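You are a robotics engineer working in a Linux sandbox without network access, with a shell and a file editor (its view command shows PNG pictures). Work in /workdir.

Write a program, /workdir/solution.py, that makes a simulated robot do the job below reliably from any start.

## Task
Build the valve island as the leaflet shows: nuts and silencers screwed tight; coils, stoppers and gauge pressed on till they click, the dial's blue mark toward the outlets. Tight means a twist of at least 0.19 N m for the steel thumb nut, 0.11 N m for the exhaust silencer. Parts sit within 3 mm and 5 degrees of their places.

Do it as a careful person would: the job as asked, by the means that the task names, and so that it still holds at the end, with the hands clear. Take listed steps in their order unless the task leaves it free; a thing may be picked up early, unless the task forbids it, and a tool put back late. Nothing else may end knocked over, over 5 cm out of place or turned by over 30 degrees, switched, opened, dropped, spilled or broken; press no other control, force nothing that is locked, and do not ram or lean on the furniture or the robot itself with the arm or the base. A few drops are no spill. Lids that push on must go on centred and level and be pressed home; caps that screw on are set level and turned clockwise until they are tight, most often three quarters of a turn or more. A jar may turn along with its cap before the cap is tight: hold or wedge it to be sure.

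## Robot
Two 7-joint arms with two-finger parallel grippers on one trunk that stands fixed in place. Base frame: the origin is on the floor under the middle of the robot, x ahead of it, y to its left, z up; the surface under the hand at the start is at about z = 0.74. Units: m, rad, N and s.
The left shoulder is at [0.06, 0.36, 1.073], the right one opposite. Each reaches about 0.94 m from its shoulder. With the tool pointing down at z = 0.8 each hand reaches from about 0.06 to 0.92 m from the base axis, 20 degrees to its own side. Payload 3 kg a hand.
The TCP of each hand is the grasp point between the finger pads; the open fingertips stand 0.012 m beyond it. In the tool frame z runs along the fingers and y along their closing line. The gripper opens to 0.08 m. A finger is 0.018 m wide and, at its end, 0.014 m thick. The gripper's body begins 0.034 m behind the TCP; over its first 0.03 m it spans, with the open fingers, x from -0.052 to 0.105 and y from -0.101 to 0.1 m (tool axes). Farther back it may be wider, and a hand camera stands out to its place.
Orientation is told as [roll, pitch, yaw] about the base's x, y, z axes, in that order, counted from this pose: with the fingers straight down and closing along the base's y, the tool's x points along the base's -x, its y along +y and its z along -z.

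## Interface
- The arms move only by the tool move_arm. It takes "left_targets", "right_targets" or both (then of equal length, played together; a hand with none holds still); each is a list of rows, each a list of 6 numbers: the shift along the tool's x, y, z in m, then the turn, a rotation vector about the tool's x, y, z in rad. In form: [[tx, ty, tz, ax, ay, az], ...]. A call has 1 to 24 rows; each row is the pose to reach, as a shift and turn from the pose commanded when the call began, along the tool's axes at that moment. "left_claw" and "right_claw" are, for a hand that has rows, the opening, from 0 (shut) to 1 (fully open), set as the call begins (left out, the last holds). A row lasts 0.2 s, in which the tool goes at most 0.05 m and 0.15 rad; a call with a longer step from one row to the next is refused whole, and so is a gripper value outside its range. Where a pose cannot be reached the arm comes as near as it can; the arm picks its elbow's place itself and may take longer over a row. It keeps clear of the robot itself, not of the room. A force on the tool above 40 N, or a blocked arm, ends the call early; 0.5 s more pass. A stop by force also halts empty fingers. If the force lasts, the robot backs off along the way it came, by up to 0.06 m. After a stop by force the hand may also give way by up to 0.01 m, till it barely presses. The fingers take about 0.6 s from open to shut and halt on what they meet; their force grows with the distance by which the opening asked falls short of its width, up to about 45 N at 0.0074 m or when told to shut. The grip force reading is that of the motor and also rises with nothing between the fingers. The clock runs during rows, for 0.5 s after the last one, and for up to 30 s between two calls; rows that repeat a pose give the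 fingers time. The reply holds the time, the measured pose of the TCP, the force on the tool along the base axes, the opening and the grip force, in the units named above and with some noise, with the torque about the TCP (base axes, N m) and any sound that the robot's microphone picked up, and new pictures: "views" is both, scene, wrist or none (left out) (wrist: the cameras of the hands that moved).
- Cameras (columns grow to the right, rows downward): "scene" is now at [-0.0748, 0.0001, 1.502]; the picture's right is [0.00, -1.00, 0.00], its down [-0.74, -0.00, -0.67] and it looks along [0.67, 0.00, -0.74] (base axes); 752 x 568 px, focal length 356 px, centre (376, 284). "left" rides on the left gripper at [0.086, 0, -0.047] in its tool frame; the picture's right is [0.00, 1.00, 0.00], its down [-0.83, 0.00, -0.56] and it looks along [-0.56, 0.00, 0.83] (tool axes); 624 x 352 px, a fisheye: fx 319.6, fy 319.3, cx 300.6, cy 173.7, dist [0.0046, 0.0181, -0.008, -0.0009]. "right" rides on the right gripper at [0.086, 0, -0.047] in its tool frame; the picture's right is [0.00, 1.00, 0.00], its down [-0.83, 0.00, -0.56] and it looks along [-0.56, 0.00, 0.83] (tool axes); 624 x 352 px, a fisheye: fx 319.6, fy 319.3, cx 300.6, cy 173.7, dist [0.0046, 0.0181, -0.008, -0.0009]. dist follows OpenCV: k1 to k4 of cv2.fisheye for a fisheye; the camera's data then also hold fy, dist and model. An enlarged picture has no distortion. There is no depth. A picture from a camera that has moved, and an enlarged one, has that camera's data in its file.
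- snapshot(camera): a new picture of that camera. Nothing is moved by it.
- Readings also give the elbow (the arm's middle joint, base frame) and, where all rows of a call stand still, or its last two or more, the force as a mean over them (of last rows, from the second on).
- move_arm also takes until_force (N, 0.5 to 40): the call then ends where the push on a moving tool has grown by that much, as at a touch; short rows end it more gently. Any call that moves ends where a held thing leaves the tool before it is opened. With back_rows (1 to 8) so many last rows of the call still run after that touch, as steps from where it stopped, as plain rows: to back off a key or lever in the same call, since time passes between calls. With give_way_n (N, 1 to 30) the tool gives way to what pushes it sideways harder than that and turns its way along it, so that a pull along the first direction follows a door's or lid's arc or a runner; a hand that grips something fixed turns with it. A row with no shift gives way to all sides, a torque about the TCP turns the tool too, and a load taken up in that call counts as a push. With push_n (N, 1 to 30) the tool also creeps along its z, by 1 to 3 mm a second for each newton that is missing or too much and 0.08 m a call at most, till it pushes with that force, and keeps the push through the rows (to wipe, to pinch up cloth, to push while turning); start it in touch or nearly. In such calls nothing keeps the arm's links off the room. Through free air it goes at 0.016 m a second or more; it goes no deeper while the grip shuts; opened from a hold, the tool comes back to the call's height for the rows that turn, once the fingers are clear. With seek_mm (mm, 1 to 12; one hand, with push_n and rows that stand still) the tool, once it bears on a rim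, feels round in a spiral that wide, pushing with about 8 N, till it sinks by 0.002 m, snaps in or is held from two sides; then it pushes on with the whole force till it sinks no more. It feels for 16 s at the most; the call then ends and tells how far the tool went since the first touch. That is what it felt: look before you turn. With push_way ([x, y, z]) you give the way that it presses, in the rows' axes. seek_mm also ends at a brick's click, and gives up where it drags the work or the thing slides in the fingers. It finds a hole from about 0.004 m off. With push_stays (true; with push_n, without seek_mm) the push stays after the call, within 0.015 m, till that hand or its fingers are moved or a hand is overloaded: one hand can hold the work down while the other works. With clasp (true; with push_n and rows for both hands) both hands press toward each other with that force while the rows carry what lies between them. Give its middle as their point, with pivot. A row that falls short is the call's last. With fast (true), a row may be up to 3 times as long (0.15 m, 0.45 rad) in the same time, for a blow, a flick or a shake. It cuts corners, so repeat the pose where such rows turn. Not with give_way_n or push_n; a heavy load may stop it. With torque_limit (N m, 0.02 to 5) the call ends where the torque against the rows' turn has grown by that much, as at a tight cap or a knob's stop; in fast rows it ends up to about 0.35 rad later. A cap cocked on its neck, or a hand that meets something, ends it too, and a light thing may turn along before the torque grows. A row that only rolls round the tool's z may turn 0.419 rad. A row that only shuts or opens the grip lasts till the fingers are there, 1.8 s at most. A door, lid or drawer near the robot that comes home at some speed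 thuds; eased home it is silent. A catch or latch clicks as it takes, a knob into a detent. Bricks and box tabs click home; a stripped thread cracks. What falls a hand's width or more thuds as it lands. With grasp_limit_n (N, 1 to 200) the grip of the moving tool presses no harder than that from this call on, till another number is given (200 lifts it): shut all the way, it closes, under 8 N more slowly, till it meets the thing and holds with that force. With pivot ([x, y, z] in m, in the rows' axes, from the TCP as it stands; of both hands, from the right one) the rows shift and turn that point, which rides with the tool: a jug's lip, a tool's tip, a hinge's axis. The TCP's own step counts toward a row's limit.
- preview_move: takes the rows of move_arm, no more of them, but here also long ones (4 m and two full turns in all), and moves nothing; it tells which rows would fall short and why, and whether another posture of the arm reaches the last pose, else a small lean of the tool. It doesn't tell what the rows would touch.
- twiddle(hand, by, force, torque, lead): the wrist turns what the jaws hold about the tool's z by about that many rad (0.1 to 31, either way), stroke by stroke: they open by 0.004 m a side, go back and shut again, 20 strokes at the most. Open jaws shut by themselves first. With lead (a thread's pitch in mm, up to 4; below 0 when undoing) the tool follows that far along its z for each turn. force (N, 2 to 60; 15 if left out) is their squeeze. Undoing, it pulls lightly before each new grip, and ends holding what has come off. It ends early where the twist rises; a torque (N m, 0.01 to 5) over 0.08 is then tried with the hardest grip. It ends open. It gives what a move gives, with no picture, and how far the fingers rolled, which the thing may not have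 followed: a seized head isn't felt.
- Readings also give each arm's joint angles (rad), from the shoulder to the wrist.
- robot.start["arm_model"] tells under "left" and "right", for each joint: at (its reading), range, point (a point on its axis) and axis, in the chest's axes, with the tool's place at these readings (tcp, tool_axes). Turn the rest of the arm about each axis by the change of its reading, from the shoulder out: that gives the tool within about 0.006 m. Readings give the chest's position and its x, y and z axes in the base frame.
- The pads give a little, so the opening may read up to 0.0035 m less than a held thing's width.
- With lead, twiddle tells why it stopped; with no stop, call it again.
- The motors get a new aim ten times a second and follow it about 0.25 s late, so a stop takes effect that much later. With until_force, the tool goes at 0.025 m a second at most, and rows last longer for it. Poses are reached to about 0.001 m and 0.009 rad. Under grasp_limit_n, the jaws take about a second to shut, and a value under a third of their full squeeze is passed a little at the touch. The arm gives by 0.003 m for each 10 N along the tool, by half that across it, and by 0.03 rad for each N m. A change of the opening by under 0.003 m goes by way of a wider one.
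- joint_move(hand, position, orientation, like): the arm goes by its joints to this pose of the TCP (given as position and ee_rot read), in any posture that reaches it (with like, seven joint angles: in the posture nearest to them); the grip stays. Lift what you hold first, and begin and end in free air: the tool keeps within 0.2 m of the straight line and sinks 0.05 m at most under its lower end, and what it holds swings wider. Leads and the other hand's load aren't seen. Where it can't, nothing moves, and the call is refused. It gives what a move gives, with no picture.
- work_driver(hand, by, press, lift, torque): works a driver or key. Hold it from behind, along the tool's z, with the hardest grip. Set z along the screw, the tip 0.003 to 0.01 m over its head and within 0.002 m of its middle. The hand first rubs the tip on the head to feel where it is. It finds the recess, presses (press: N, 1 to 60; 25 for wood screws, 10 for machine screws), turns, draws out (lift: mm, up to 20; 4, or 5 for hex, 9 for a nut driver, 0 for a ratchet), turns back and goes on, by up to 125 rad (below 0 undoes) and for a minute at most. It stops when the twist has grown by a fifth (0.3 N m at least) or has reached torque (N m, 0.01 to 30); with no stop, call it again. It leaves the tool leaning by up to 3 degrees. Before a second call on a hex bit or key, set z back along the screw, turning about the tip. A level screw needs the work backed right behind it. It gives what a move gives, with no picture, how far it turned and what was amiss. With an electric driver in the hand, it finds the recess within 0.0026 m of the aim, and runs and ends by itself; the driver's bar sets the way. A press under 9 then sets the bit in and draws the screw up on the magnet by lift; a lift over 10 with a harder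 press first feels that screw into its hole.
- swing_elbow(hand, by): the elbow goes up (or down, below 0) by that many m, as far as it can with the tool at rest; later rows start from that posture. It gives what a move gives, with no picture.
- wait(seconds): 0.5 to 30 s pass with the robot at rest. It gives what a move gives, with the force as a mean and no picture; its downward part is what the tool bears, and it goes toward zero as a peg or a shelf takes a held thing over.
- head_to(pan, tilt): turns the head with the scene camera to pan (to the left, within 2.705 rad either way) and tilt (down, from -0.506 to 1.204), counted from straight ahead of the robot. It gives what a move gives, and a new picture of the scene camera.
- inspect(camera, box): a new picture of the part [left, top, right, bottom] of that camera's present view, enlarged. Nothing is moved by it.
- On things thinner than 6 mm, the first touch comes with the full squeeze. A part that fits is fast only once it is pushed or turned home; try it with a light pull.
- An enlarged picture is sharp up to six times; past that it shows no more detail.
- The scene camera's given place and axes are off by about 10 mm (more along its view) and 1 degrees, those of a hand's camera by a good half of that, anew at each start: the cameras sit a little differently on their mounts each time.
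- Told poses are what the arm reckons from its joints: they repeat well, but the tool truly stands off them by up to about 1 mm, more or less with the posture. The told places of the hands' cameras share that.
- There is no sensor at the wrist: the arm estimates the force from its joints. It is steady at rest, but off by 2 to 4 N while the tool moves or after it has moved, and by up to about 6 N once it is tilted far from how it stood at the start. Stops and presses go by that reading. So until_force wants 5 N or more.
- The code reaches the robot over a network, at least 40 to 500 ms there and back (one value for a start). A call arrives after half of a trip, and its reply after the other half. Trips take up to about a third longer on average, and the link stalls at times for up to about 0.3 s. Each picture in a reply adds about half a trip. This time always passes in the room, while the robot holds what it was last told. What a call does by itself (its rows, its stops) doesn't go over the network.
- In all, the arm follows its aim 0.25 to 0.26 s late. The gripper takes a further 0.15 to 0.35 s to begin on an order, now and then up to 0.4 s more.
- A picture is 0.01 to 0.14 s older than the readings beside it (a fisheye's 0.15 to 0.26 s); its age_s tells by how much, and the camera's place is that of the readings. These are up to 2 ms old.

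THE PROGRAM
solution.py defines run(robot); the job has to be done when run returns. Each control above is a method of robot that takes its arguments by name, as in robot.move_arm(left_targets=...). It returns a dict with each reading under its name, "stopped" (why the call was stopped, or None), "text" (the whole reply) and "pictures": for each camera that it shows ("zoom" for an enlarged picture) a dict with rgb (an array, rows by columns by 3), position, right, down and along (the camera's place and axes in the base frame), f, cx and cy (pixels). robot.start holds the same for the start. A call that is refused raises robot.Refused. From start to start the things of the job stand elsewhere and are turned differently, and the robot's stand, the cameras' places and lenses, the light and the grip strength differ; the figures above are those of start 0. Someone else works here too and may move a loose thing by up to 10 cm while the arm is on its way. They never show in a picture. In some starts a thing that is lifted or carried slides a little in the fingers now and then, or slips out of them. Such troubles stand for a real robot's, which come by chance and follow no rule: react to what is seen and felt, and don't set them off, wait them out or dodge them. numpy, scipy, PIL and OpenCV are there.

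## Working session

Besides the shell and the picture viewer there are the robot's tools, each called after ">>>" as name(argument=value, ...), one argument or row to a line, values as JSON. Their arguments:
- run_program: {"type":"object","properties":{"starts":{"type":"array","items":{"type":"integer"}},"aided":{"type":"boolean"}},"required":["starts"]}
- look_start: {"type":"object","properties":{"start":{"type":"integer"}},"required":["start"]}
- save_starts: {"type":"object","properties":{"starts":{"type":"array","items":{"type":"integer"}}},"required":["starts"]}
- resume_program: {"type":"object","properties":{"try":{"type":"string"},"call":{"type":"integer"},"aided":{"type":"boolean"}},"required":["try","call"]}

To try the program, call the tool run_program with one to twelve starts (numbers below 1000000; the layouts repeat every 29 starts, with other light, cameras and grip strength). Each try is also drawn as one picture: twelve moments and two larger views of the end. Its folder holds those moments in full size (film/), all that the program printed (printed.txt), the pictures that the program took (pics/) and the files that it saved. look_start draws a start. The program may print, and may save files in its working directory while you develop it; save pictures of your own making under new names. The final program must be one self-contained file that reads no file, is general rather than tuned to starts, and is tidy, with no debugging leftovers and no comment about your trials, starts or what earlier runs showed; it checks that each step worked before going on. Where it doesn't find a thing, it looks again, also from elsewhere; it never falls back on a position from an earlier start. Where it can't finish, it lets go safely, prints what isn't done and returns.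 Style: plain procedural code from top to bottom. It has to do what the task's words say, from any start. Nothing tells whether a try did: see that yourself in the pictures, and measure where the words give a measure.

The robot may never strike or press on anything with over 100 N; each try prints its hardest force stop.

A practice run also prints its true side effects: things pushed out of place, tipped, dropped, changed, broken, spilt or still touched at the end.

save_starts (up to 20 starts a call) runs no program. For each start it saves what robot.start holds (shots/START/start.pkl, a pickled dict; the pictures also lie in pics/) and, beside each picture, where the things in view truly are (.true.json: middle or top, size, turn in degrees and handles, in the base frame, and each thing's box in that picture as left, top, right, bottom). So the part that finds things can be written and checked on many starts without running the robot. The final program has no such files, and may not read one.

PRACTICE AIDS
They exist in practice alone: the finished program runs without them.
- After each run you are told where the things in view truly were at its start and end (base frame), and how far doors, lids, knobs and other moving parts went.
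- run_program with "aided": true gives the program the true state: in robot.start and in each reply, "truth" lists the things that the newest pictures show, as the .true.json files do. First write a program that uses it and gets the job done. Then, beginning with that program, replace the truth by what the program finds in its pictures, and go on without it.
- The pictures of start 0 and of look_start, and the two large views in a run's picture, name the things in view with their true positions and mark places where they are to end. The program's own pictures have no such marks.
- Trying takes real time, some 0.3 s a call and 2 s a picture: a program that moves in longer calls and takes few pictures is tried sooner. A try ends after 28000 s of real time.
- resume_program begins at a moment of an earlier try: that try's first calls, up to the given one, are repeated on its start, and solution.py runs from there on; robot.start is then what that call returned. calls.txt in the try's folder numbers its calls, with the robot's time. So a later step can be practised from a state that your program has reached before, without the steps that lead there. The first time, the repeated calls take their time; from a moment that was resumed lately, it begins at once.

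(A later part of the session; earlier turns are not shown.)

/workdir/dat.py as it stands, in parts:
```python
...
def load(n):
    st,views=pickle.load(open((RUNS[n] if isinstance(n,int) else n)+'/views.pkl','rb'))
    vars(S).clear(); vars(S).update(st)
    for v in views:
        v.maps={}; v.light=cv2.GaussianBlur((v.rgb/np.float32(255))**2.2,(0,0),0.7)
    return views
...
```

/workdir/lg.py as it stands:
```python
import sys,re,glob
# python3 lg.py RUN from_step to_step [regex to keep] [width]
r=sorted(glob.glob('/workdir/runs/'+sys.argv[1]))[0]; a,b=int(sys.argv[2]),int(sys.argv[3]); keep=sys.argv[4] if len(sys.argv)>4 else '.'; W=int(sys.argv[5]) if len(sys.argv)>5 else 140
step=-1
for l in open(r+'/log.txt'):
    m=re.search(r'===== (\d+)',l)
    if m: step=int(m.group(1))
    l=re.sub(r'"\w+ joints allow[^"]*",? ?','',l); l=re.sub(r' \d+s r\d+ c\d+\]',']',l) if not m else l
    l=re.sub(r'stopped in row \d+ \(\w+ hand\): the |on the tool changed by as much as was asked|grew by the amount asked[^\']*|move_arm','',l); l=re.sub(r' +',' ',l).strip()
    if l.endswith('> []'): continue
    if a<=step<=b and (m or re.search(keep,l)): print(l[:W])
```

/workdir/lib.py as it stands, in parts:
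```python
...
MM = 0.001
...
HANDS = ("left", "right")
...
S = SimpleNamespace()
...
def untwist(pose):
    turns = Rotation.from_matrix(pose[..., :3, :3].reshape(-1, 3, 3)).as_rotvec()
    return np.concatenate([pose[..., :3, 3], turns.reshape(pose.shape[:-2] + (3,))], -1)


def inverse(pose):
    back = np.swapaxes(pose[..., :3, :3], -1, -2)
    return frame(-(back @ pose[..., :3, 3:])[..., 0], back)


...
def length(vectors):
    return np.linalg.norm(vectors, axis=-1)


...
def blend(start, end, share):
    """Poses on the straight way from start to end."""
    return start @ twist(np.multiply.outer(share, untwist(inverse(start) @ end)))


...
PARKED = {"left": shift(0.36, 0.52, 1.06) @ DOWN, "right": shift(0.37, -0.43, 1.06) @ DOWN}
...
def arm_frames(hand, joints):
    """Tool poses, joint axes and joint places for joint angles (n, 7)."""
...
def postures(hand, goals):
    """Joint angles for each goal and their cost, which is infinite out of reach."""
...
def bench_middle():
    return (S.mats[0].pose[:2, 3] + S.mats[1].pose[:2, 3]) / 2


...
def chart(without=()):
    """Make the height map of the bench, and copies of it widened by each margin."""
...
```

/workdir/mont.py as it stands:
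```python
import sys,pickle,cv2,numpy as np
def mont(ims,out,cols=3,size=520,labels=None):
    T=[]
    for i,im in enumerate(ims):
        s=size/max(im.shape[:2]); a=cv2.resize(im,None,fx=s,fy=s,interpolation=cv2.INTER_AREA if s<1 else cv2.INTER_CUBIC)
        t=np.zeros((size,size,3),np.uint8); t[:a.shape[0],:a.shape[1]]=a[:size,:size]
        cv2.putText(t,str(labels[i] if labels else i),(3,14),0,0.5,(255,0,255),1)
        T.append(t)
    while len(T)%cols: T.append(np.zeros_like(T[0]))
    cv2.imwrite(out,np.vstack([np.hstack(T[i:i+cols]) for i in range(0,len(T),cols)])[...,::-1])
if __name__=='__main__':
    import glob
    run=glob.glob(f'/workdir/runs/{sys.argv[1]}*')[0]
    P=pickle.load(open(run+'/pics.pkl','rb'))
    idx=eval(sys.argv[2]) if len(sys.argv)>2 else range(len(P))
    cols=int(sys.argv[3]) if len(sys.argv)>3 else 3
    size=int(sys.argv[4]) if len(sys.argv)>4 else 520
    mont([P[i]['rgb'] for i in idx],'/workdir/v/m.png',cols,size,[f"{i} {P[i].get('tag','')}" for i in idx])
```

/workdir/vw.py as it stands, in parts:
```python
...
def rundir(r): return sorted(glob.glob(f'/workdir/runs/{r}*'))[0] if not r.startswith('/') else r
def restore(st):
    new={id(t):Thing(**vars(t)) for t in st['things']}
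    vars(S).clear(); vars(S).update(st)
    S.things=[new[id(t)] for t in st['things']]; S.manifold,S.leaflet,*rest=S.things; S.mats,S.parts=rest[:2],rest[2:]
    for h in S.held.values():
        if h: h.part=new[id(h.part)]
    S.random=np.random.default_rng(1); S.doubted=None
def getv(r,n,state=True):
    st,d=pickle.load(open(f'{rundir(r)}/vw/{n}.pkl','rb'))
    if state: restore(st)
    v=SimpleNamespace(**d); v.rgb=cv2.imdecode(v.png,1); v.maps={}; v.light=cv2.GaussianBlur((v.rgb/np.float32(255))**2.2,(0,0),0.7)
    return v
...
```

```bash
cd /workdir; cat runs/015_start0/printed.txt | cut -c1-200; python3 lg.py 015_start0 17 17 . 260 | head -70; cat dev/hooks.py
```

```text
Trouble: the gauge is not where it was seen before.
Trouble: the gauge is not where it was seen before.
Trouble: the right hand was stopped on its way (stopped in row 15 (right hand): the arm was blocked (forearm on something outside); the commanded pose is now the measured one).
Trouble: the right hand was stopped on its way (stopped in row 2 (right hand): the arm was blocked; the commanded pose is now the measured one).
The valve island is built.
[541 v87 1266s r1782 c188] ===== 17 gauge [ 0. -66. -10.]
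[543 v87] posture False [-0.12 0.78 0.33 1.66 -1.14 0.28 -2.06] [ 0.36 0.73 -0.19 1.76 -0.27 0.07 -2.62]
[545 v87] > joint_move []
[547 v88] locate gauge [0.8447, -0.1907, 0.7569] 91:0.81/0.89/1.89 88:0.73/0.78/1.75 82:0.46/0.39/1.04 180:0.05/0.20/0.25
[547 v88] change [-1.8 1.75 -3.75 -0.32 -6.13 1.21]
[549 v89] locate gauge [0.8409, -0.1924, 0.7605] 90:0.40/0.81/1.80 91:0.41/0.78/1.78 68:0.12/0.12/0.40 85:-0.54/0.07/-1.19
[549 v89] TROUBLE the gauge is not where it was seen before
[556 v92] manifold scene 0.81 [-2.04 -1.41 0. 0. -0. 0.06]
[569 v99] locate gauge [0.8418, -0.1932, 0.7594] 90:0.81/0.89/1.89 90:0.76/0.90/1.81 89:-0.91/0.17/-0.93
[569 v99] change [-0.06 1.31 -1.23 0.08 0.88 0.16]
[571 v100] locate gauge [0.8413, -0.1918, 0.7606] 89:0.74/0.72/1.72 89:0.63/0.72/1.60 74:0.53/0.31/1.06 180:0.08/0.12/0.19
[571 v100] change [-0.12 0.2 0.37 0.05 -1.27 0.14]
[571 v100] plan gauge right stage 9.82 [0.8416, -0.1916, 0.7601] [ 3.98 -0.41 -26.4 -5.65 -109.89 -3.95]
[572 v100] > [([-3.2, 0.1, -0.6], 0.06, 0.0)]
[573 v100] > [([-2.3, 0.8, -1.0], -0.04, 0.1)]
[574 v100] shut gauge 0.0386
[577 v101] slid? 0.73 0.71 [-0.12 0.99 0.13 -0. -0.65 -0.01]
[577 v101] slid? 0.73 0.72 [-0.09 0.88 0.12 -0. -0.75 -0.01]
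[577 v101] hold 0.73 0.62 [-0.15 0.94 0.17 -0. -0.13 -0. ]
[578 v101] > [([-2.5, -0.3, -1.6], -0.12, 44.4)]
[579 v101] > ['force ', ([-3.1, 0.9, -0.2], 0.01, 44.6)]
[583 v102] locate gauge [0.4777, -0.0077, 0.76] 91:0.66/0.89/1.91 91:0.65/0.89/1.88 85:0.49/0.55/1.40 84:-0.90/0.13/-1.40
[583 v102] change [ 1.07 -0.01 1.07 -0. 0.67 0. ]
[585 v103] locate gauge [0.4789, -0.0088, 0.7604] 91:-0.12/0.84/-278.45
[585 v103] TROUBLE the gauge is not where it was seen before
[588 v103] > ['the right forearm leant on something, up to 146 N', 'hardest press of base, trunk or arm so far: 140 N', 'arm was blocked (forearm on something outside); the commanded pose is now the measured one', ([-0.037, -0.712, -0.426, 2.705, -0.305, 1.117
[588 v103] TROUBLE the right hand was stopped on its way (arm was blocked (forearm on something outside); the commanded pose is now the measured one)
[589 v103] > ['the right forearm leant on something, up to 125 N', 'hardest press of base, trunk or arm so far: 140 N']
[590 v103] > ['the right forearm leant on something, up to 49 N', 'hardest press of base, trunk or arm so far: 140 N', 'arm was blocked; the commanded pose is now the measured one', ([-0.037, -0.719, -0.421, 2.705, -0.302, 1.124, -0.232], [0.693, -0.873, -0.75
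[590 v103] TROUBLE the right hand was stopped on its way (arm was blocked; the commanded pose is now the measured one)
[591 v103] > ['hardest press of base, trunk or arm so far: 140 N']
[591 v103] posture False [ 0.61 -0.98 -0.73 2.72 -0.61 1.32 0.33] [-0.22 -0.74 -0. 2.76 -0. 1.11 -0.22]
[592 v103] > ['hardest press of base, trunk or arm so far: 140 N']
[593 v103] > joint_move ['hardest press of base, trunk or arm so far: 140 N']
[594 v103] > ['hardest press of base, trunk or arm so far: 140 N']
[597 v106] manifold scene 0.81 [ 0. -0. 0. 0. -0. -0.]
[601 v109] > ['hardest press of base, trunk or arm so far: 140 N']
[603 v110] > ['hardest press of base, trunk or arm so far: 140 N']
[605 v111] > ['hardest press of base, trunk or arm so far: 140 N']
[606 v111] > ['hardest press of base, trunk or arm so far: 140 N']
[608 v112] > ['hardest press of base, trunk or arm so far: 140 N']
[610 v113] > ['hardest press of base, trunk or arm so far: 140 N']
[611 v113] > ['hardest press of base, trunk or arm so far: 140 N']
[613 v114] > ['hardest press of base, trunk or arm so far: 140 N']
[615 v115] > ['hardest press of base, trunk or arm so far: 140 N']
[616 v115] > ['hardest press of base, trunk or arm so far: 140 N']
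[617 v116] locate gauge [0.4779, -0.0063, 0.7607] 91:0.73/0.89/1.89 90:0.61/0.29/1.19 68:0.17/0.16/0.47 180:0.06/0.11/0.18
[617 v116] change [ 1.36 0.95 2.46 -0.09 0.72 0.06]
[618 v116] > ['hardest press of base, trunk or arm so far: 140 N']
[619 v117] locate gauge [0.4794, -0.0089, 0.7606] 91:0.61/0.80/1.80 91:0.58/0.78/1.78 87:-0.87/0.05/-1.31
[619 v117] change [-0.72 -0.24 0.48 -0.02 0.09 0.01]
[619 v117] plan gauge right stage 2.2 [0.4795, -0.0087, 0.7597] [ 0. 0. -35.2 32.51 -30.58 89.31]
[620 v117] > ['hardest press of base, trunk or arm so far: 140 N', ([-2.3, 0.6, -0.3], 0.26, 0.0)]
[621 v117] > ['hardest press of base, trunk or arm so far: 140 N', ([-3.7, 0.9, 0.2], 0.28, 0.0)]
[622 v117] > ['hardest press of base, trunk or arm so far: 140 N']
[622 v117] shut gauge 0.0386
[623 v117] > ['hardest press of base, trunk or arm so far: 140 N']
[623 v117] posture True [ 0.67 0.57 0.3 2.07 -1.23 1.16 -0.56] [ 0.63 0.76 0.03 1.57 0.42 1.4 -2.63]
[624 v117] > ['hardest press of base, trunk or arm so far: 140 N']
[625 v117] > joint_move ['hardest press of base, trunk or arm so far: 140 N']
[626 v117] > ['hardest press of base, trunk or arm so far: 140 N']
[627 v118] slid? 0.15 0.71 [ 0.95 0.52 -2.23 -0.01 -1.56 0.01]
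[627 v118] slid? 0.71 0.21 [-7.31 0.05 4.17 0. -2.35 -0. ]
[627 v118] hold 0.71 0.79 [ 0.95 0.52 -2.23 -0.01 -1.56 0.01]
[628 v118] > ['hardest press of base, trunk or arm so far: 140 N', ([-2.6, -0.9, -1.7], 0.01, 45.3)]
[629 v118] > ['hardest press of base, trunk or arm so far: 140 N', 'force ', ([-2.8, 0.6, -0.9], 0.05, 45.2)]
[630 v118] > ['hardest press of base, trunk or arm so far: 140 N']
[631 v118] > ['hardest press of base, trunk or arm so far: 140 N']
[632 v118] > ['hardest press of base, trunk or arm so far: 140 N']
[633 v118] > ['hardest press of base, trunk or arm so far: 140 N']
# ======== development hooks
import pickle as _pk, time as _time, os as _os, traceback as _tb
np.set_printoptions(precision=2, suppress=True, linewidth=250)
_D = SimpleNamespace(calls=0, views=0, clock=0, t0=_time.time(), truth=None)
def log(*words):
    words = [np.round(w, 4).tolist() if isinstance(w, np.ndarray) and abs(w).max() < 1.2 and w.size == 3 else w for w in words]
    with open('log.txt', 'a') as f:
        print(f'[{_D.calls} v{_D.views} {_D.clock:.0f}s r{_time.time()-_D.t0:.0f} c{_time.process_time():.0f}]', ' '.join(str(w) for w in words).replace('np.float32', '').replace('np.float64', ''), file=f)
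class _Robot:
    def __init__(s, robot): s._r = robot; s.start = robot.start; s.Refused = robot.Refused
    def __getattr__(s, name):
        f = getattr(s._r, name)
        def call(**k):
            _D.calls += 1
            r = f(**k)
            _D.clock = r.get('clock', _D.clock); _D.truth = r.get('truth', _D.truth)
            odd = [l[:230].replace("; the commanded pose now lies on the row's line, as far along as the tool got", '') for l in r['text'].split('\n') if name != 'inspect' and 'joints allow' not in l and not l.startswith(('stops so far', 'clock', 'left_', 'right_', 'chest', 'head pan'))]
            if 'torque_limit' in k or 'until_force' in k or 'push_n' in k:
                h = 'left' if 'left_targets' in k else 'right'; odd.append((r[h + '_contact_force'], r[h + '_torque'][2], r[h + '_grasp_force']))
            if r['stopped'] and 'as much as was asked' not in r['stopped'] and 'torque' not in r['stopped']: odd.append((r['left_joint angles'], r['right_joint angles']))
            if odd or name == 'joint_move': log('   >', name, odd)
            return r
        return call
def _state():
    return {k: v for k, v in vars(S).items() if k not in ('robot', 'heights', 'widened', 'roomy', 'last', 'finds')}
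def _save(obj, path):
    import io
    class P(_pk.Pickler):
        def reducer_override(s, o):
            if isinstance(o, Thing): return (SimpleNamespace, (), dict(vars(o)))
            return NotImplemented
    with open(path, 'wb') as f: P(f).dump(obj)
def _restore(st):
    new = {id(t): Thing(**vars(t)) for t in st['things']}
    vars(S).clear(); vars(S).update(st)
    S.things = [new[id(t)] for t in st['things']]; S.manifold, S.leaflet, *rest = S.things; S.mats, S.parts = rest[:2], rest[2:]
    for h in S.held.values():
        if h: h.part = new[id(h.part)]
_photograph = photograph
def photograph(camera, target, radius):
    v = _photograph(camera, target, radius)
    _os.makedirs('vw', exist_ok=True)
    d = {k: x for k, x in vars(v).items() if k not in ('light', 'maps', 'rgb')}
    d.update(png=cv2.imencode('.png', v.rgb)[1], target=np.array(target), truth=_D.truth)
    _save((_state(), d), f'vw/{_D.views}.pkl'); _D.views += 1
    return v
_persist = persist
def persist(step, *a):
    if step is fit:
        _D.left -= 1; S.step = getattr(S, 'step', -1) + 1
        _save(_state(), f'state_{_D.calls}.pkl'); log('=====', S.step, a[0], a[1][:3, 3] / MM)
        if _D.left < 0: return False
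    return _persist(step, *a)
_run = run
def run(robot):
    robot = _Robot(robot); _D.left = globals().get('_LIMIT', 99)
    try:
        if _os.path.exists('/workdir/dev/resume.txt') and robot.start.get('clock', 0) > 1:
            path, count = open('/workdir/dev/resume.txt').read().split(); _D.left = int(count)
            _restore(_pk.load(open(path, 'rb'))); S.robot = robot; chart(); _D.calls = int(path.split('_')[-1][:-4])
            left = steps()[S.step:]; S.step -= 1
            while left and persist(fit, *left[0]): left.pop(0)
            persist(free_hands)
        else:
            _run(robot)
    except Exception:
        log(_tb.format_exc()); print(_tb.format_exc()[-600:])
    import resource; log('END', resource.getrusage(0).ru_maxrss // 1000, 'MB')
```

```bash
cd /workdir; grep -E "^\[(588|589|590) " runs/015_start0/log.txt | cut -c1-900; cat runs/015_start0/calls.txt | sed -n '584,594p' | cut -c1-200; cat vw.py; ls shots/0 shots/0/pics; cat shots/0/pics/*scene.true.json | head -c 1500
```

```text
[588 v103 1399s r1935 c225]    > move_arm ['the right forearm leant on something, up to 146 N', 'hardest press of base, trunk or arm so far: 140 N', 'stopped in row 15 (right hand): the arm was blocked (forearm on something outside); the commanded pose is now the measured one', ([-0.037, -0.712, -0.426, 2.705, -0.305, 1.117, -0.236], [0.756, -0.913, -0.803, 2.691, -0.623, 1.267, 0.454])]
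[588 v103 1399s r1935 c225] TROUBLE the right hand was stopped on its way (stopped in row 15 (right hand): the arm was blocked (forearm on something outside); the commanded pose is now the measured one)
[589 v103 1404s r1938 c225]    > move_arm ['the right forearm leant on something, up to 125 N', 'hardest press of base, trunk or arm so far: 140 N']
[590 v103 1406s r1941 c225]    > move_arm ['the right forearm leant on something, up to 49 N', 'hardest press of base, trunk or arm so far: 140 N', 'stopped in row 2 (right hand): the arm was blocked; the commanded pose is now the measured one', ([-0.037, -0.719, -0.421, 2.705, -0.302, 1.124, -0.232], [0.693, -0.873, -0.752, 2.709, -0.588, 1.243, 0.419])]
[590 v103 1406s r1941 c225] TROUBLE the right hand was stopped on its way (stopped in row 2 (right hand): the arm was blocked; the commanded pose is now the measured one)
584 1390.0 s move_arm
585 1390.2 s inspect
586 1393.5 s move_arm
587 1395.1 s move_arm
588 1399.1 s move_arm
589 1404.1 s move_arm
590 1406.3 s move_arm
591 1407.8 s move_arm
592 1409.2 s move_arm
593 1411.7 s joint_move
594 1413.2 s move_arm
import sys,glob,pickle
from lib import *
import lib
from mont import mont
np.set_printoptions(precision=2,suppress=True,linewidth=200)
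def rundir(r): return sorted(glob.glob(f'/workdir/runs/{r}*'))[0] if not r.startswith('/') else r
def restore(st):
    new={id(t):Thing(**vars(t)) for t in st['things']}
    vars(S).clear(); vars(S).update(st)
    S.things=[new[id(t)] for t in st['things']]; S.manifold,S.leaflet,*rest=S.things; S.mats,S.parts=rest[:2],rest[2:]
    for h in S.held.values():
        if h: h.part=new[id(h.part)]
    S.random=np.random.default_rng(1); S.doubted=None
def getv(r,n,state=True):
    st,d=pickle.load(open(f'{rundir(r)}/vw/{n}.pkl','rb'))
    if state: restore(st)
    v=SimpleNamespace(**d); v.rgb=cv2.imdecode(v.png,1); v.maps={}; v.light=cv2.GaussianBlur((v.rgb/np.float32(255))**2.2,(0,0),0.7)
    return v
def overlay(view,things=None,col=(255,0,255),img=None):
    im=(view.rgb if img is None else img).copy()
    for t in (things if things is not None else [S.manifold]+S.parts):
        if t.pose is None: continue
        for u,v in visible_edges(view,t,t.pose).pixels.round().astype(int): im[v:v+2,u:u+2]=col
    return im
def verbose(): lib.log=lambda *w: print(' '.join(str(x) for x in w).replace('np.float32','').replace('np.float64',''))
if __name__=='__main__':
    r=sys.argv[1]; idx=eval(sys.argv[2]); cols=int(sys.argv[3]) if len(sys.argv)>3 else 3; size=int(sys.argv[4]) if len(sys.argv)>4 else 480
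    ims=[]
    for n in idx:
        v=getv(r,n); ims.append(overlay(v) if len(sys.argv)<6 else v.rgb)
    mont(ims,'/workdir/v/m.png',cols,size,list(idx))
shots/0:
pics
start.pkl

shots/0/pics:
000_left.json
000_left.png
000_left.true.json
000_right.json
000_right.png
000_right.true.json
000_scene.json
000_scene.png
000_scene.true.json
{"time_s": 0.0, "things": [{"name": "valve manifold", "centre": [0.694, 0.027, 0.778], "size": [0.244, 0.137, 0.076], "yaw": -91.0, "tilt": 0, "foot_top_z": [0.74, 0.816], "box": [324, 246, 409, 286]}, {"name": "solenoid valve", "centre": [0.62, 0.306, 0.771], "size": [0.024, 0.056, 0.046], "yaw": -1.0, "tilt": 0, "foot_top_z": [0.748, 0.794], "box": [257, 274, 280, 289]}, {"name": "solenoid valve", "centre": [0.54, 0.329, 0.771], "size": [0.024, 0.056, 0.046], "yaw": -11.0, "tilt": 0, "foot_top_z": [0.748, 0.794], "box": [241, 294, 267, 312]}, {"name": "solenoid valve", "centre": [0.62, 0.362, 0.771], "size": [0.024, 0.056, 0.046], "yaw": -85.0, "tilt": 0, "foot_top_z": [0.748, 0.794], "box": [242, 270, 256, 293]}, {"name": "solenoid valve", "centre": [0.695, 0.24, 0.771], "size": [0.024, 0.056, 0.046], "yaw": -173.0, "tilt": 0, "foot_top_z": [0.748, 0.794], "box": [286, 255, 307, 271]}, {"name": "clamp bar", "centre": [0.477, 0.042, 0.744], "size": [0.228, 0.018, 0.008], "yaw": 117.0, "tilt": 0, "foot_top_z": [0.74, 0.748], "box": [317, 311, 400, 348]}, {"name": "valve coil", "centre": [0.754, 0.201, 0.752], "size": [0.024, 0.024, 0.025], "yaw": 121.0, "tilt": 0, "foot_top_z": [0.74, 0.765], "box": [308, 248, 317, 259]}, {"name": "valve coil", "centre": [0.743, 0.546, 0.752], "size": [0.024, 0.024, 0.025], "yaw": 166.0, "tilt": 0, "foot_top_z": [0.74, 0.765], "box": [195, 249, 206, 259]}, {"name": "valve coil", "centre": [0.699, 0.435,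 0.76], "size": [0.024, 0.024, 0.025], 
```

```bash
cd /workdir; cat > t31.py <<'E'
from vw import *
v=getv('015_start0',102)
for q in ([0.756,-0.913,-0.803,2.691,-0.623,1.267,0.454],[0.693,-0.873,-0.752,2.709,-0.588,1.243,0.419],[-0.22,-0.74,0,2.76,0,1.11,-0.22]):
    t,a,p=arm_frames('right',np.array([q])); print(t[0,:3,3], p[0].round(3).tolist())
print(S.arm_model['right'].range, bench_middle(), S.chest)
print(S.joints, S.tool['right'])
print(postures('right',PARKED['right'][None]),postures('left',PARKED['left'][None]))
E
python3 t31.py; grep -h "leant" runs/*/log.txt | cut -c1-200 | head; ls runs
```

```text
[ 0.39 -0.4   1.05] [[0.06, -0.36, 1.073], [0.06, -0.36, 1.073], [-0.122, -0.531, 1.266], [-0.056, -0.551, 1.312], [0.316, -0.438, 1.255], [0.316, -0.438, 1.255], [0.395, -0.402, 1.147]]
[ 0.39 -0.4   1.04] [[0.06, -0.36, 1.073], [0.06, -0.36, 1.073], [-0.126, -0.515, 1.276], [-0.06, -0.533, 1.322], [0.313, -0.433, 1.252], [0.313, -0.433, 1.252], [0.391, -0.401, 1.143]]
[ 0.37 -0.43  1.06] [[0.06, -0.36, 1.073], [0.06, -0.36, 1.073], [-0.148, -0.313, 1.306], [-0.088, -0.327, 1.362], [0.284, -0.41, 1.27], [0.284, -0.41, 1.27], [0.371, -0.429, 1.164]]
[[-2.86  2.86]
 [-1.73  1.73]
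 [-2.86  2.86]
 [ 0.1   3.04]
 [-2.86  2.86]
 [-0.58  3.12]
 [-3.65  2.08]] [0.67 0.05] [0.   0.   1.07]
{'left': array([-0.04, -0.71, -0.43,  2.71, -0.3 ,  1.12, -0.24]), 'right': array([ 1.45,  0.58, -0.58,  2.19, -0.45,  0.55,  2.07])} [[-0.64  0.67  0.38  0.45]
 [ 0.57  0.74 -0.34  0.02]
 [-0.51 -0.   -0.86  0.8 ]
 [ 0.    0.    0.    1.  ]]
[893 v141 1849s r2751 c303]    > move_arm ['the right forearm leant on something, up to 35 N', 'stops so far: 1', 'stopped in row 7 (right hand): the arm was blocked; the commanded pose is now the mea
[894 v141 1851s r2753 c303]    > move_arm ['the right forearm leant on something, up to 34 N', 'stops so far: 2', 'stopped in row 2 (right hand): the arm was blocked (forearm on something outside); th
[588 v103 1399s r1935 c225]    > move_arm ['the right forearm leant on something, up to 146 N', 'hardest press of base, trunk or arm so far: 140 N', 'stopped in row 15 (right hand): the arm was blocke
[589 v103 1404s r1938 c225]    > move_arm ['the right forearm leant on something, up to 125 N', 'hardest press of base, trunk or arm so far: 140 N']
[590 v103 1406s r1941 c225]    > move_arm ['the right forearm leant on something, up to 49 N', 'hardest press of base, trunk or arm so far: 140 N', 'stopped in row 2 (right hand): the arm was blocked;
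002_start1
003_start0
004_start0
005_start0
006_start0
007_start0
008_start0
008_start3
009_start1
009_start10
009_start12
009_start13
009_start16
009_start2
009_start4
009_start5
009_start7
010_start4
010_start9
011_start6
011_start8
011_start9
012_start8
013_start11
013_start14
013_start15
013_start17
013_start18
013_start19
014_start0
014_start10
014_start19
014_start5
014_start8
015_start0
015_start12
015_start16
015_start19
015_start2
015_start6Traceback (most recent call last):
  File "/workdir/t31.py", line 7, in <module>
    print(postures('right',PARKED['right'][None]),postures('left',PARKED['left'][None]))
          ~~~~~~~~^^^^^^^^^^^^^^^^^^^^^^^^^^^^^^^
  File "/workdir/lib.py", line 955, in postures
    new = np.where(reached & arm_is_clear(hand, joints), posture_cost(hand, joints), np.inf)
                             ~~~~~~~~~~~~^^^^^^^^^^^^^^
  File "/workdir/lib.py", line 1043, in arm_is_clear
    return apart & (points[..., 2] > S.roomy[map_cell(points)]).all(1)
                                     ^^^^^^^
AttributeError: 'types.SimpleNamespace' object has no attribute 'roomy'
```

View /workdir/start0/pics/000_scene.png

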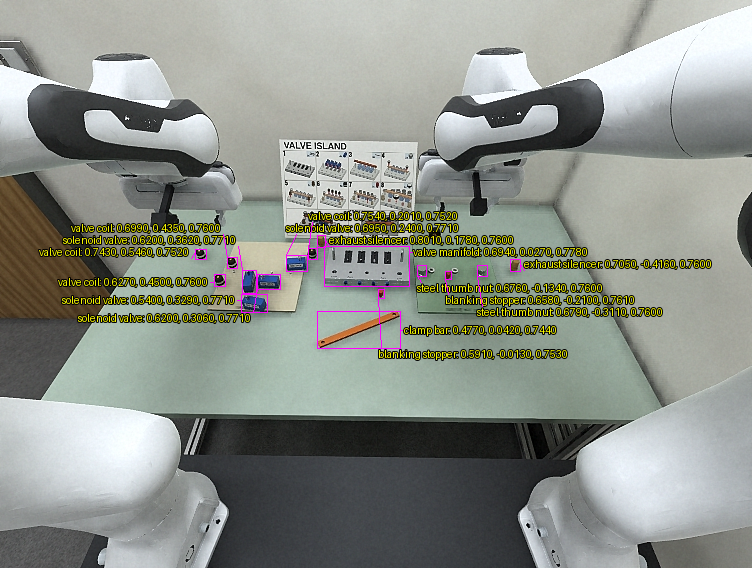

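```bash
cd /workdir; cat > t31.py <<'E'
from vw import *
def sim(hand,q,way,k=0.0,w=np.ones(7)):
    out=[]
    for g in way:
        for _ in range(2):
            tool,axes,places=arm_frames(hand,q[None])
            e=np.r_[g[:3,3]-tool[0,:3,3],0.3*untwist(g@inverse(tool[0]))[3:]]
            J=np.c_[np.cross(axes[0],tool[0,:3,3]-places[0]),0.3*axes[0]].T
            P=(w[:,None]*J.T)@np.linalg.inv((J*w)@J.T+1e-4*np.eye(6))
            q=q+P@e+(np.eye(7)-P@J)@(k*(np.array([0,0,0,2,0,1,0])-q))
        out.append(q)
    return np.array(out)
if __name__=='__main__':
  rows=[]
  for run in ('015_start0','015_start2','015_start6','015_start12','015_start19'):
    prev=None
    for n in range(0,12):
        st,d=pickle.load(open(f'{rundir(run)}/vw/{n}.pkl','rb')); restore(st)
        cam=d['camera']
        if cam in HANDS and prev is not None and prev[0]==cam:
            chart(); q0=prev[1]; goal=S.tool[cam]; q1=S.joints[cam]
            plan=postures(cam,goal[None])[0][0]
            share=np.linspace(0,1,41)[1:]
            way=arm_frames(cam,q0+np.outer(share,plan-q0))[0]; way=way@blend(np.eye(4),inverse(way[-1])@goal,share)
            el=lambda q: arm_frames(cam,q[None])[2][0,3]
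            rows.append([length(el(x)-el(q1))/MM for x in [plan]+[sim(cam,q0,way,k)[-1] for k in (0,.002,.005,.01,.02)]])
        prev=(cam,S.joints[cam].copy()) if cam in HANDS else None
  rows=np.array(rows); print(rows.round(0)); print(np.median(rows,0),rows.mean(0))
  v=getv('015_start0',102); chart()
  q0=S.joints['right']; goal=PARKED['right']; plan=postures('right',goal[None])[0][0]; share=np.linspace(0,1,41)[1:]
  way=arm_frames('right',q0+np.outer(share,plan-q0))[0]; way=way@blend(np.eye(4),inverse(way[-1])@goal,share)
  for k in (0,.005,.02): print(sim('right',q0,way,k)[[30,34,37,39]])
E
python3 t31.py
```

```text
[[ 1.  1.  1.  3.  6.  9.]
 [ 1.  0.  2.  5.  7. 10.]
 [38.  1.  0.  2.  3.  5.]
 [32.  0.  0.  0.  0.  0.]
 [12.  0.  1.  1.  2.  2.]
 [19.  1.  1.  3.  6.  8.]
 [53.  1.  1.  3.  5.  8.]
 [39.  1.  1.  3.  5.  8.]
 [11.  0.  1.  1.  2.  3.]
 [27.  0.  1.  1.  2.  2.]
 [25.  0.  1.  2.  4.  6.]
 [46.  1.  2.  5.  7.  9.]
 [11.  1.  1.  1.  2.  2.]
 [17.  1.  1.  3.  5.  7.]
 [51.  1.  1.  4.  7. 11.]
 [59.  1.  3.  7. 12. 16.]
 [ 0.  1.  2.  5.  8. 12.]
 [ 4.  4.  6.  9. 12. 14.]
 [23.  2.  0.  2.  5.  7.]
 [49.  0.  2.  4.  7. 10.]
 [31.  1.  2.  4.  7. 10.]
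 [56.  2.  3.  8. 13. 18.]
 [23.  1.  1.  4.  8. 12.]
 [46.  4.  3.  1.  3. 11.]
 [37.  0.  2.  5.  8. 10.]
 [42.  1.  1.  3.  6.  8.]
 [48.  1.  2.  5.  9. 12.]
 [69.  1.  2.  5.  7.  9.]
 [10.  0.  1.  1.  2.  2.]
 [18.  1.  1.  3.  5.  7.]
 [56.  1.  1.  3.  5.  8.]
 [32.  0.  1.  3.  5.  8.]
 [ 1.  1.  1.  3.  5.  8.]
 [ 7.  4.  7. 10. 14. 16.]
 [32.  1.  0.  1.  1.  1.]
 [38.  1.  1.  1.  1.  1.]
 [13.  0.  0.  1.  1.  2.]
 [15.  0.  1.  2.  3.  5.]
 [62.  1.  1.  4.  8. 11.]
 [53.  1.  1.  3.  4.  5.]]
[31.63  0.71  1.14  3.03  5.4   8.02] [30.16  0.98  1.53  3.36  5.55  7.9 ]
[[ 0.77 -0.57 -0.72  2.62 -0.45  1.07  0.58]
 [ 0.68 -0.75 -0.72  2.67 -0.52  1.17  0.45]
 [ 0.61 -0.88 -0.71  2.7  -0.56  1.24  0.36]
 [ 0.57 -0.96 -0.7   2.73 -0.58  1.29  0.3 ]]
[[ 0.63 -0.52 -0.59  2.62 -0.36  1.04  0.5 ]
 [ 0.53 -0.68 -0.59  2.68 -0.41  1.12  0.36]
 [ 0.46 -0.8  -0.58  2.72 -0.44  1.18  0.25]
 [ 0.41 -0.87 -0.58  2.74 -0.46  1.22  0.18]]
[[ 0.33 -0.46 -0.3   2.63 -0.19  1.    0.36]
 [ 0.23 -0.6  -0.31  2.69 -0.2   1.06  0.19]
 [ 0.16 -0.7  -0.31  2.73 -0.22  1.11  0.06]
 [ 0.11 -0.77 -0.31  2.76 -0.24  1.14 -0.01]]
```

```bash
cd /workdir; python3 vw.py 015_start0 "[87,88,101,102]" 4 400 raw; cat src/c_vision.py | sed -n '1,330p'
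```

```text
# ---------------------------------------------------------------- pictures

def as_view(camera, picture):
    """A picture with its camera's told pose, and the hands as they stood."""
    pose = frame(picture["position"], np.c_[picture["right"], picture["down"], picture["along"]])
    pose[:3, :3] = Rotation.from_matrix(pose[:3, :3]).as_matrix()
    return SimpleNamespace(camera=camera, rgb=picture["rgb"], told=pose, f=picture["f"], maps={},
                           light=cv2.GaussianBlur((picture["rgb"] / np.float32(255)) ** 2.2, (0, 0), 0.7),
                           centre=np.array([picture["cx"], picture["cy"]]) - 0.5,
                           tool=dict(S.tool), width=dict(S.width))


def eye_pose(view):
    """The camera's pose, corrected for how it sits on its mount."""
    return view.told @ twist(S.mount[view.camera])


def project(view, points):
    """Pixels of points given in the camera's own frame."""
    return view.centre + view.f * points[..., :2] / np.maximum(points[..., 2:], 1e-3)


def pixels_of(view, points):
    return project(view, moved(inverse(eye_pose(view)), points))


def rays_through(view, pixels):
    local = np.c_[(pixels - view.centre) / view.f, np.ones(len(pixels))]
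    return unit(local) @ eye_pose(view)[:3, :3].T


def photograph(camera, target, radius):
    """An enlarged picture of the ball of this radius round the target."""
    lens = S.lens[camera]
    pose = (S.tool[camera] @ lens.pose if camera in HANDS else lens.pose) @ twist(S.mount[camera])
    local = moved(inverse(pose), np.array([target]))[0]
    angle = np.arctan2(length(local[:2]), local[2])
    spread = np.arcsin(min(radius / length(local), 0.6))
    if camera in HANDS:
        middle, half = lens.centre + lens.f * angle * unit(local[:2]), lens.f * spread * np.ones(2)
    else:
        middle, half = project(lens, local), lens.f * radius / local[2] * lens.size / lens.size[0]
    half = np.minimum(half * max(1, lens.size[0] / 12 / half[0]), lens.size / 2)
    middle = np.clip(middle, half, lens.size - half)
    box = np.r_[middle - half, middle + half].round().astype(int).tolist()
    return as_view(camera, S.robot.inspect(camera=camera, box=box)["pictures"]["zoom"])


def sample(image, pixels):
    """Image values at pixels (a, b, 2), interpolated; zero outside the image."""
    return cv2.remap(image, pixels.astype(np.float32), None, cv2.INTER_LINEAR)


def in_view(view, pixels, border=3):
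    return ((pixels > border) & (pixels < np.array(view.rgb.shape[1::-1]) - border - 1)).all(-1)


def hand_solids(width):
    """Blocks that cover the hand as cameras see it."""
    half = width / 2 / MM
    solids = [block(x, y, z, "hand") for x, y, z, _ in HAND_BODY if x[0] < 0] + [drum(-300, -100, 75, 75, "hand")]
    for side in (-1, 1):
        for x, y, z in ((10, (0, 16.5), (-10, 13)), (12, (1, 23), (-20, -10)), (13, (8, 30), (-40, -20))):
            solids.append(block((-x, x), sorted(side * (half + np.array(y))), z, "hand"))
    return solids


def bodies_in(view, without=()):
    """The hands and the known things, as the ray caster wants them."""
    hands = [(hand_solids(view.width[hand]), view.tool[hand]) for hand in HANDS]
    return hands + [(SOLIDS[t.kind], t.pose) for t in S.things if t.pose is not None and t not in without]


# ---------------------------------------------------------------- searching by colour

def ramp(values, none, full):
    return np.clip((values - none) / (full - none), 0, 1)


def half_size_rays(view):
    """Rays through the pixels of the view at half its size, and that size."""
    rows, columns = np.array(view.rgb.shape[:2]) // 2
    v, u = grid(np.arange(rows), np.arange(columns))
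    return rays_through(view, 2.0 * np.c_[u, v] + 0.5), (rows, columns)


def tones(view):
    """Logarithmic colours of the view at half its size."""
    return np.log(cv2.resize(view.light, None, fx=0.5, fy=0.5, interpolation=cv2.INTER_AREA) + 0.004) / 2.2


def balance(views):
    """Take the bare table as the measure of a camera's brightness and colour cast."""
    samples = []
    for view in views:
        eye, rays = eye_pose(view)[:3, 3], half_size_rays(view)[0][::7]
        spots = eye + rays * (TABLE - eye[2]) / np.minimum(rays[:, 2:], -1e-6)
        bare = (abs(spots[:, :2] - [0.58, 0.05]) < [0.25, 0.5]).all(1) & (cast(bodies_in(view), eye, rays)[1] < 0)
        samples.append(tones(view).reshape(-1, 3)[::7][bare])
        view.maps.clear()
    S.white[views[0].camera] = np.median(np.vstack(samples), 0)


def likeness(tone):
    """For each paint, how much colours (as tones less the table's) look like it, from 0 to 1."""
    level = tone.mean(-1)
    red, blue = tone[..., 0] - tone[..., 1] - 0.08, tone[..., 2] - tone[..., 1] - 0.1
    strength, hue = np.hypot(red, blue), np.arctan2(blue, red) / DEG

    def hues(low, high, least):
        return ramp(hue, low - 3, low + 3) * ramp(hue, high + 3, high - 3) * ramp(strength, 0.8 * least, 1.2 * least)

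    grey = ramp(red + blue, -0.13, -0.09) * ramp(strength, 0.2, 0.13)
    pale = grey * ramp(level, -1.2, -0.8)
    black = ramp(level, -0.65, -0.95) * ramp(strength, 0.3, 0.2)
    return {"blue": hues(90, 170, 0.22), "red": hues(-24, 20, 0.3), "green": hues(-170, -100, 0.2),
            "orange": hues(-66, -26, 0.35) * ramp(red, 0.32, 0.42),
            "brown": hues(-74, -50, 0.33) * ramp(red, 0.5, 0.4), "brass": hues(-100, -68, 0.3),
            "beige": hues(-105, -30, 0.11) * ramp(strength, 0.36, 0.28),
            "black": black, "gloss": np.maximum(black, grey * ramp(level, -0.15, -0.35)),
            "white": pale, "steel": pale, "tinted": 1 - grey,
            "band": ramp(level, -1.1, -0.8) * ramp(strength, 0.4, 0.3),
            "table": (1 - grey) * ramp(strength, 0.24, 0.18) * ramp(level, -1.2, -0.8)}


def pixel_size(view):
    """Metres of the table that a pixel spans in the middle of a view."""
    eye = eye_pose(view)
    return (eye[2, 3] - TABLE) / max(-eye[2, 2], 0.3) / view.f


def paint_maps(view):
    """Likeness maps of a view. Steel that mirrors the ground looks dull: a shade darker than its surroundings."""
    if not view.maps:
        tone = tones(view) - S.white[view.camera]
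        level = np.clip(160 + 100 * tone.mean(-1), 0, 255).astype(np.uint8)
        around = cv2.medianBlur(level, 2 * min(int(15 * MM / pixel_size(view)) + 1, 100) + 1)
        view.maps = likeness(tone)
        view.maps["dull"] = ramp(around - level.astype(float), 3, 14) * ramp(level.astype(float), 30, 60)
    return view.maps


def clues(view, without=()):
    """Per paint, a map from -1 (surely not) to 1 (surely); it is 0 where known things explain the picture."""
    maps = paint_maps(view)
    rays, size = half_size_rays(view)
    paints = cast(bodies_in(view, without), eye_pose(view)[:3, 3], rays)[2].reshape(size)
    explained = np.zeros(size, np.float32)
    for paint in set(np.unique(paints)) - {"", "beige", "green"}:
        near = cv2.dilate((paints == paint).astype(np.uint8), np.ones((5, 5), np.uint8))
        explained = np.maximum(explained, near * (np.minimum(2 * maps[paint], 1) if paint in maps else 1))
    return {paint: np.pad((2 * alike - 1) * (1 - explained), 1).astype(np.float32) for paint, alike in maps.items()}


def evidence(kind, poses, views, maps):
    """For each pose, the area (mm2) that looks as the model says less that which does not; and the whole area."""
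    model = shape(kind)
    total, whole = np.zeros(len(poses)), np.zeros(len(poses))
    for view, clue in zip(views, maps):
        local = (inverse(eye_pose(view)) @ poses).astype(np.float32)
        sight = unit((moved(local, model.middle[None]) @ local[:, :3, :3])[:, 0])
        facing = sight @ model.normals.T
        areas = model.shown[np.argmax(sight @ SIGHTLINES.T, 1)] * np.maximum(-facing, 0) / MM ** 2
        for paint in set(model.paints) & set(clue):
            mine = model.paints == paint
            pixels = project(view, moved(local, model.points[mine].astype(np.float32))) / 2 + 0.75
            area, signs = areas[:, mine], sample(clue[paint], pixels)
            if paint == "steel":
                rising = poses[:, 2, :3] @ model.normals[mine].T
                mirrors_ceiling = (poses[:, 2, :3] * sight).sum(1)[:, None] - 2 * facing[:, mine] * rising > 0.1
                area = area * np.where(mirrors_ceiling, 1, 0.4)
                signs = np.where(mirrors_ceiling, signs, sample(clue["dull"], pixels))
            total += (area * signs).sum(1)
            whole += (area * in_view(view, 2 * pixels + 0.5, -1)).sum(1)
    return total, whole


def ground():
    """Height map of what loose things can rest on."""
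    return height_map([S.manifold] + S.mats + fitted()).reshape(-1)


def rested(kind, poses, heights):
    """The poses, raised or lowered till the thing touches the ground."""
    points = moved(poses.astype(np.float32), shape(kind).hull)
    return shift(z=(heights[map_cell(points)] - points[..., 2]).max(1)) @ poses


def climb(kind, poses, spread, views, maps, heights=None, rounds=12):
    """From a crowd of poses, climb in random steps (mm, degrees) to the pose with the best evidence."""
    middle = shift(*shape(kind).middle)
    for _ in range(rounds):
        poses = poses if heights is None else rested(kind, poses, heights)
        total, whole = evidence(kind, poses, views, maps)
        order = np.argsort(-total)
        best = SimpleNamespace(pose=poses[order[0]], total=total[order[0]],
                               share=total[order[0]] / max(whole[order[0]], 50))
        parents = poses[np.repeat(order[:15], 10)] @ middle
        steps = S.random.normal(size=(150, 6)) * (S.random.random((150, 6)) < 0.6) * 0.08 ** S.random.random((150, 1))
        steps[:50:10] = 0
        places = shift(*parents[:, :3, 3].T)
        poses = places @ twist(steps * spread * MM_DEG) @ inverse(places) @ parents @ inverse(middle)
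    return best


# ---------------------------------------------------------------- fitting edges

def model_edges(kind, eye):
    """Sharp edges of a model, and the outlines of its round bodies for an eye in its frame."""
    points, tangents = [shape(kind).edges], [shape(kind).tangents]
    for solid in SOLIDS[kind]:
        if solid.radii and solid.exact and solid.high[2] - solid.low[2] > 2 * MM:
            middle = (solid.low + solid.high) * [0.5, 0.5, 0]
            off = (eye - middle)[:2]
            half = np.arccos(min(1, solid.radii[0] / length(off)))
            z = cells(solid.low[2], solid.high[2], shape(kind).spacing / 2.5)
            for angle in np.arctan2(off[1], off[0]) + np.array([-half, half]):
                out = np.array([np.cos(angle), np.sin(angle), 0])
                radius = np.interp(z, [solid.low[2], solid.high[2]], solid.radii)
                points.append(middle + np.outer(radius, out) + np.outer(z, UP))
                way = (solid.high[2] - solid.low[2]) * UP + np.diff(solid.radii) * out
                tangents.append(np.tile(unit(way), (len(z), 1)))
    return np.vstack(points), np.vstack(tangents)


def visible_edges(view, thing, pose, without=()):
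    """Edge points of a thing that a view should show, their pixels, normals and the paints on both sides."""
    eye = eye_pose(view)[:3, 3]
    points, tangents = model_edges(thing.kind, moved(inverse(pose), eye[None])[0])
    world = moved(pose, points)
    pixels = pixels_of(view, world)
    along = pixels_of(view, moved(pose, points + 0.1 * MM * tangents)) - pixels
    distance = length(world - eye)
    keep = np.flatnonzero(in_view(view, pixels, 6) & (length(along) > 0.025 * MM * view.f / distance))
    points, pixels, distance = points[keep], pixels[keep], distance[keep]
    normals = unit(along[keep])[:, ::-1] * [1, -1]
    bodies = [(SOLIDS[thing.kind], pose)] + bodies_in(view, [thing, *without])
    rays = [rays_through(view, pixels + step * normals) for step in (-1.5, 0, 1.5)]
    depth, body, paint, facing = (a.reshape((3, len(keep)) + a.shape[1:]) for a in cast(bodies, eye, np.vstack(rays)))
    depth = np.minimum(depth, (TABLE - eye[2]) / np.minimum(rays[1][:, 2], -1e-6) + MM * (body == 0))
    own = body[::2] == 0
    in_front = (depth[1] > distance - 1.2 * MM) & (own | (depth[::2] > distance + 2 * MM)).all(0)
    crease = (paint[0] != paint[2]) | ((facing[0] * facing[2]).sum(1) < 0.6) | (own[0] != own[1])
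    keep = in_front & crease & own.any(0)
    return SimpleNamespace(points=points[keep], pixels=pixels[keep], normals=normals[keep],
                           paints=np.where(body < 0, "table", paint)[::2, keep].T)


def measure_edges(view, edges, reach):
    """Shift of each edge point, along its normal, to the best step in colour, and how clear that step is."""
    steps = np.arange(-2 * reach - 6, 2 * reach + 7) / 2
    across = edges.pixels[:, None] + steps[:, None] * edges.normals[:, None]
    along = (edges.normals[:, ::-1] * [1, -1])[:, None]
    colours = sum(sample(view.light, across + k * along) for k in (-1, 0, 1)) / 3
    level = (colours[:, 2:-8] + colours[:, 8:-2]).mean(2) / 2 + 0.03
    change = colours[:, 6:-4] - colours[:, 4:-6]
    usual = unit(colours.mean(1, keepdims=True) + 0.01)
    shading = (change * usual).sum(2)
    slope = np.hypot(shading, 3 * length(change - shading[..., None] * usual))
    fitting = np.zeros_like(slope)
    for paint, alike in likeness(np.log(colours + 0.004) / 2.2 - S.white[view.camera]).items():
        expected = (edges.paints[:, 1] == paint) * 1.0 - (edges.paints[:, 0] == paint)
        fitting += expected[:, None] * (alike[:, 10:] - alike[:, :-10]) / 2
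    peaks = np.pad((slope[:, 1:-1] >= slope[:, :-2]) & (slope[:, 1:-1] > slope[:, 2:]), ((0, 0), (1, 1)))
    worth = peaks * np.sqrt(slope / level) * np.exp(2 * fitting - 0.7 * (steps[5:-5] / reach) ** 2)
    rows, best = np.arange(len(slope)), np.argmax(worth[:, 1:-1], 1) + 1
    before, top, after = (slope[rows, best + k] for k in (-1, 0, 1))
    offset = steps[5 + best] + peaks[rows, best] * (before - after) / np.minimum(before - 2 * top + after, -1e-9) / 4
    return offset, (peaks * ramp(slope / level, 0.04, 0.2) * ramp(fitting, -0.6, 0.25))[rows, best]


def fit_edges(thing, views, placing, sigmas, reaches, x, without=()):
    """Least-squares fit of a thing's edges to views.

    placing(x) gives the thing's pose in each view's camera frame; x has the prior spreads sigmas.
    The search for edges narrows through the reaches (metres). Returns x and the share of edges found.
    """
    for reach in reaches:
        found = []
        for view, local in zip(views, placing(x)):
            edges = visible_edges(view, thing, eye_pose(view) @ local, without)
            for part in [part for part in fitted() if thing is S.manifold and part.kind not in ("bar", "nut")]:
                more = visible_edges(view, part, eye_pose(view) @ local @ part.seat)
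                more.points = moved(part.seat, more.points)
                edges = SimpleNamespace(**{key: np.concatenate([vars(edges)[key], vars(more)[key]])
                                           for key in vars(edges)})
            scale = view.f / length(local[:3, 3])
            edges.reach = int(np.clip(reach * scale, 2, 40))
            edges.offset, edges.clear = measure_edges(view, edges, edges.reach) if len(edges.points) else ([], [])
            edges.sigma = np.hypot(0.35, 0.1 * MM * scale)
            found.append(edges)

        def misses(x):
            return np.concatenate([(((project(view, moved(local, e.points)) - e.pixels) * e.normals).sum(1) - e.offset)
                                   / e.sigma for view, local, e in zip(views, placing(x), found)])

        clear = np.concatenate([e.clear for e in found])
        widest = np.concatenate([np.full(len(e.points), e.reach / e.sigma) for e in found])
        now = misses(x)
        jacobian = np.stack([(misses(x + 1e-6 * d) - now) / 1e-6 for d in np.eye(len(x))], 1)
        step = np.zeros_like(x)
        for narrowing in (0.6, 0.4, 0.3, 0.2, 0.15, 0.1, 0.1):
            left = now + jacobian @ step
            weight = 0.1 * clear / (1 + (left / np.maximum(narrowing * widest, 1.5)) ** 2) ** 2
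            normal = jacobian.T @ (jacobian * weight[:, None]) + np.diag(sigmas ** -2.0)
            step = -np.linalg.solve(normal, jacobian.T @ (weight * now) + x / sigmas ** 2)
        x = x + step
    S.last = found, now + jacobian @ step  # DEV
    return x, (clear * (abs(now + jacobian @ step) < 2.5)).sum() / max(len(clear), 20)


def refine(thing, views, sigmas, reaches, axes=np.eye(4), without=()):
    """Fit a thing's pose to its edges. The spreads (mm, degrees) count about its middle, along the given axes."""
    pivot = frame(middle_of(thing), axes[:3, :3])
    eyes, rest = [inverse(eye_pose(view)) @ pivot for view in views], inverse(pivot) @ thing.pose
    sigmas = np.maximum(sigmas, 1e-3) * MM_DEG
    x, found = fit_edges(thing, views, lambda x: eyes @ twist(x) @ rest, sigmas, np.array(reaches) * MM,
                         np.zeros(6), without)
    thing.pose = pivot @ twist(x) @ rest
    return found


def calibrate(views):
    """Find how a camera sits on its mount from its views of the manifold; a hand's camera also places that."""
    camera, model = views[0].camera, shape("manifold")
    told = np.array([view.told for view in views])
    spread = np.array([6, 6, 6, 0.8, 0.8, 0.8] + ([20, 20, 0.4, 0.05, 0.05, 3] if camera in HANDS else [1e-3] * 6))
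    start = S.manifold.pose
    balance(views)
    seen = []
```

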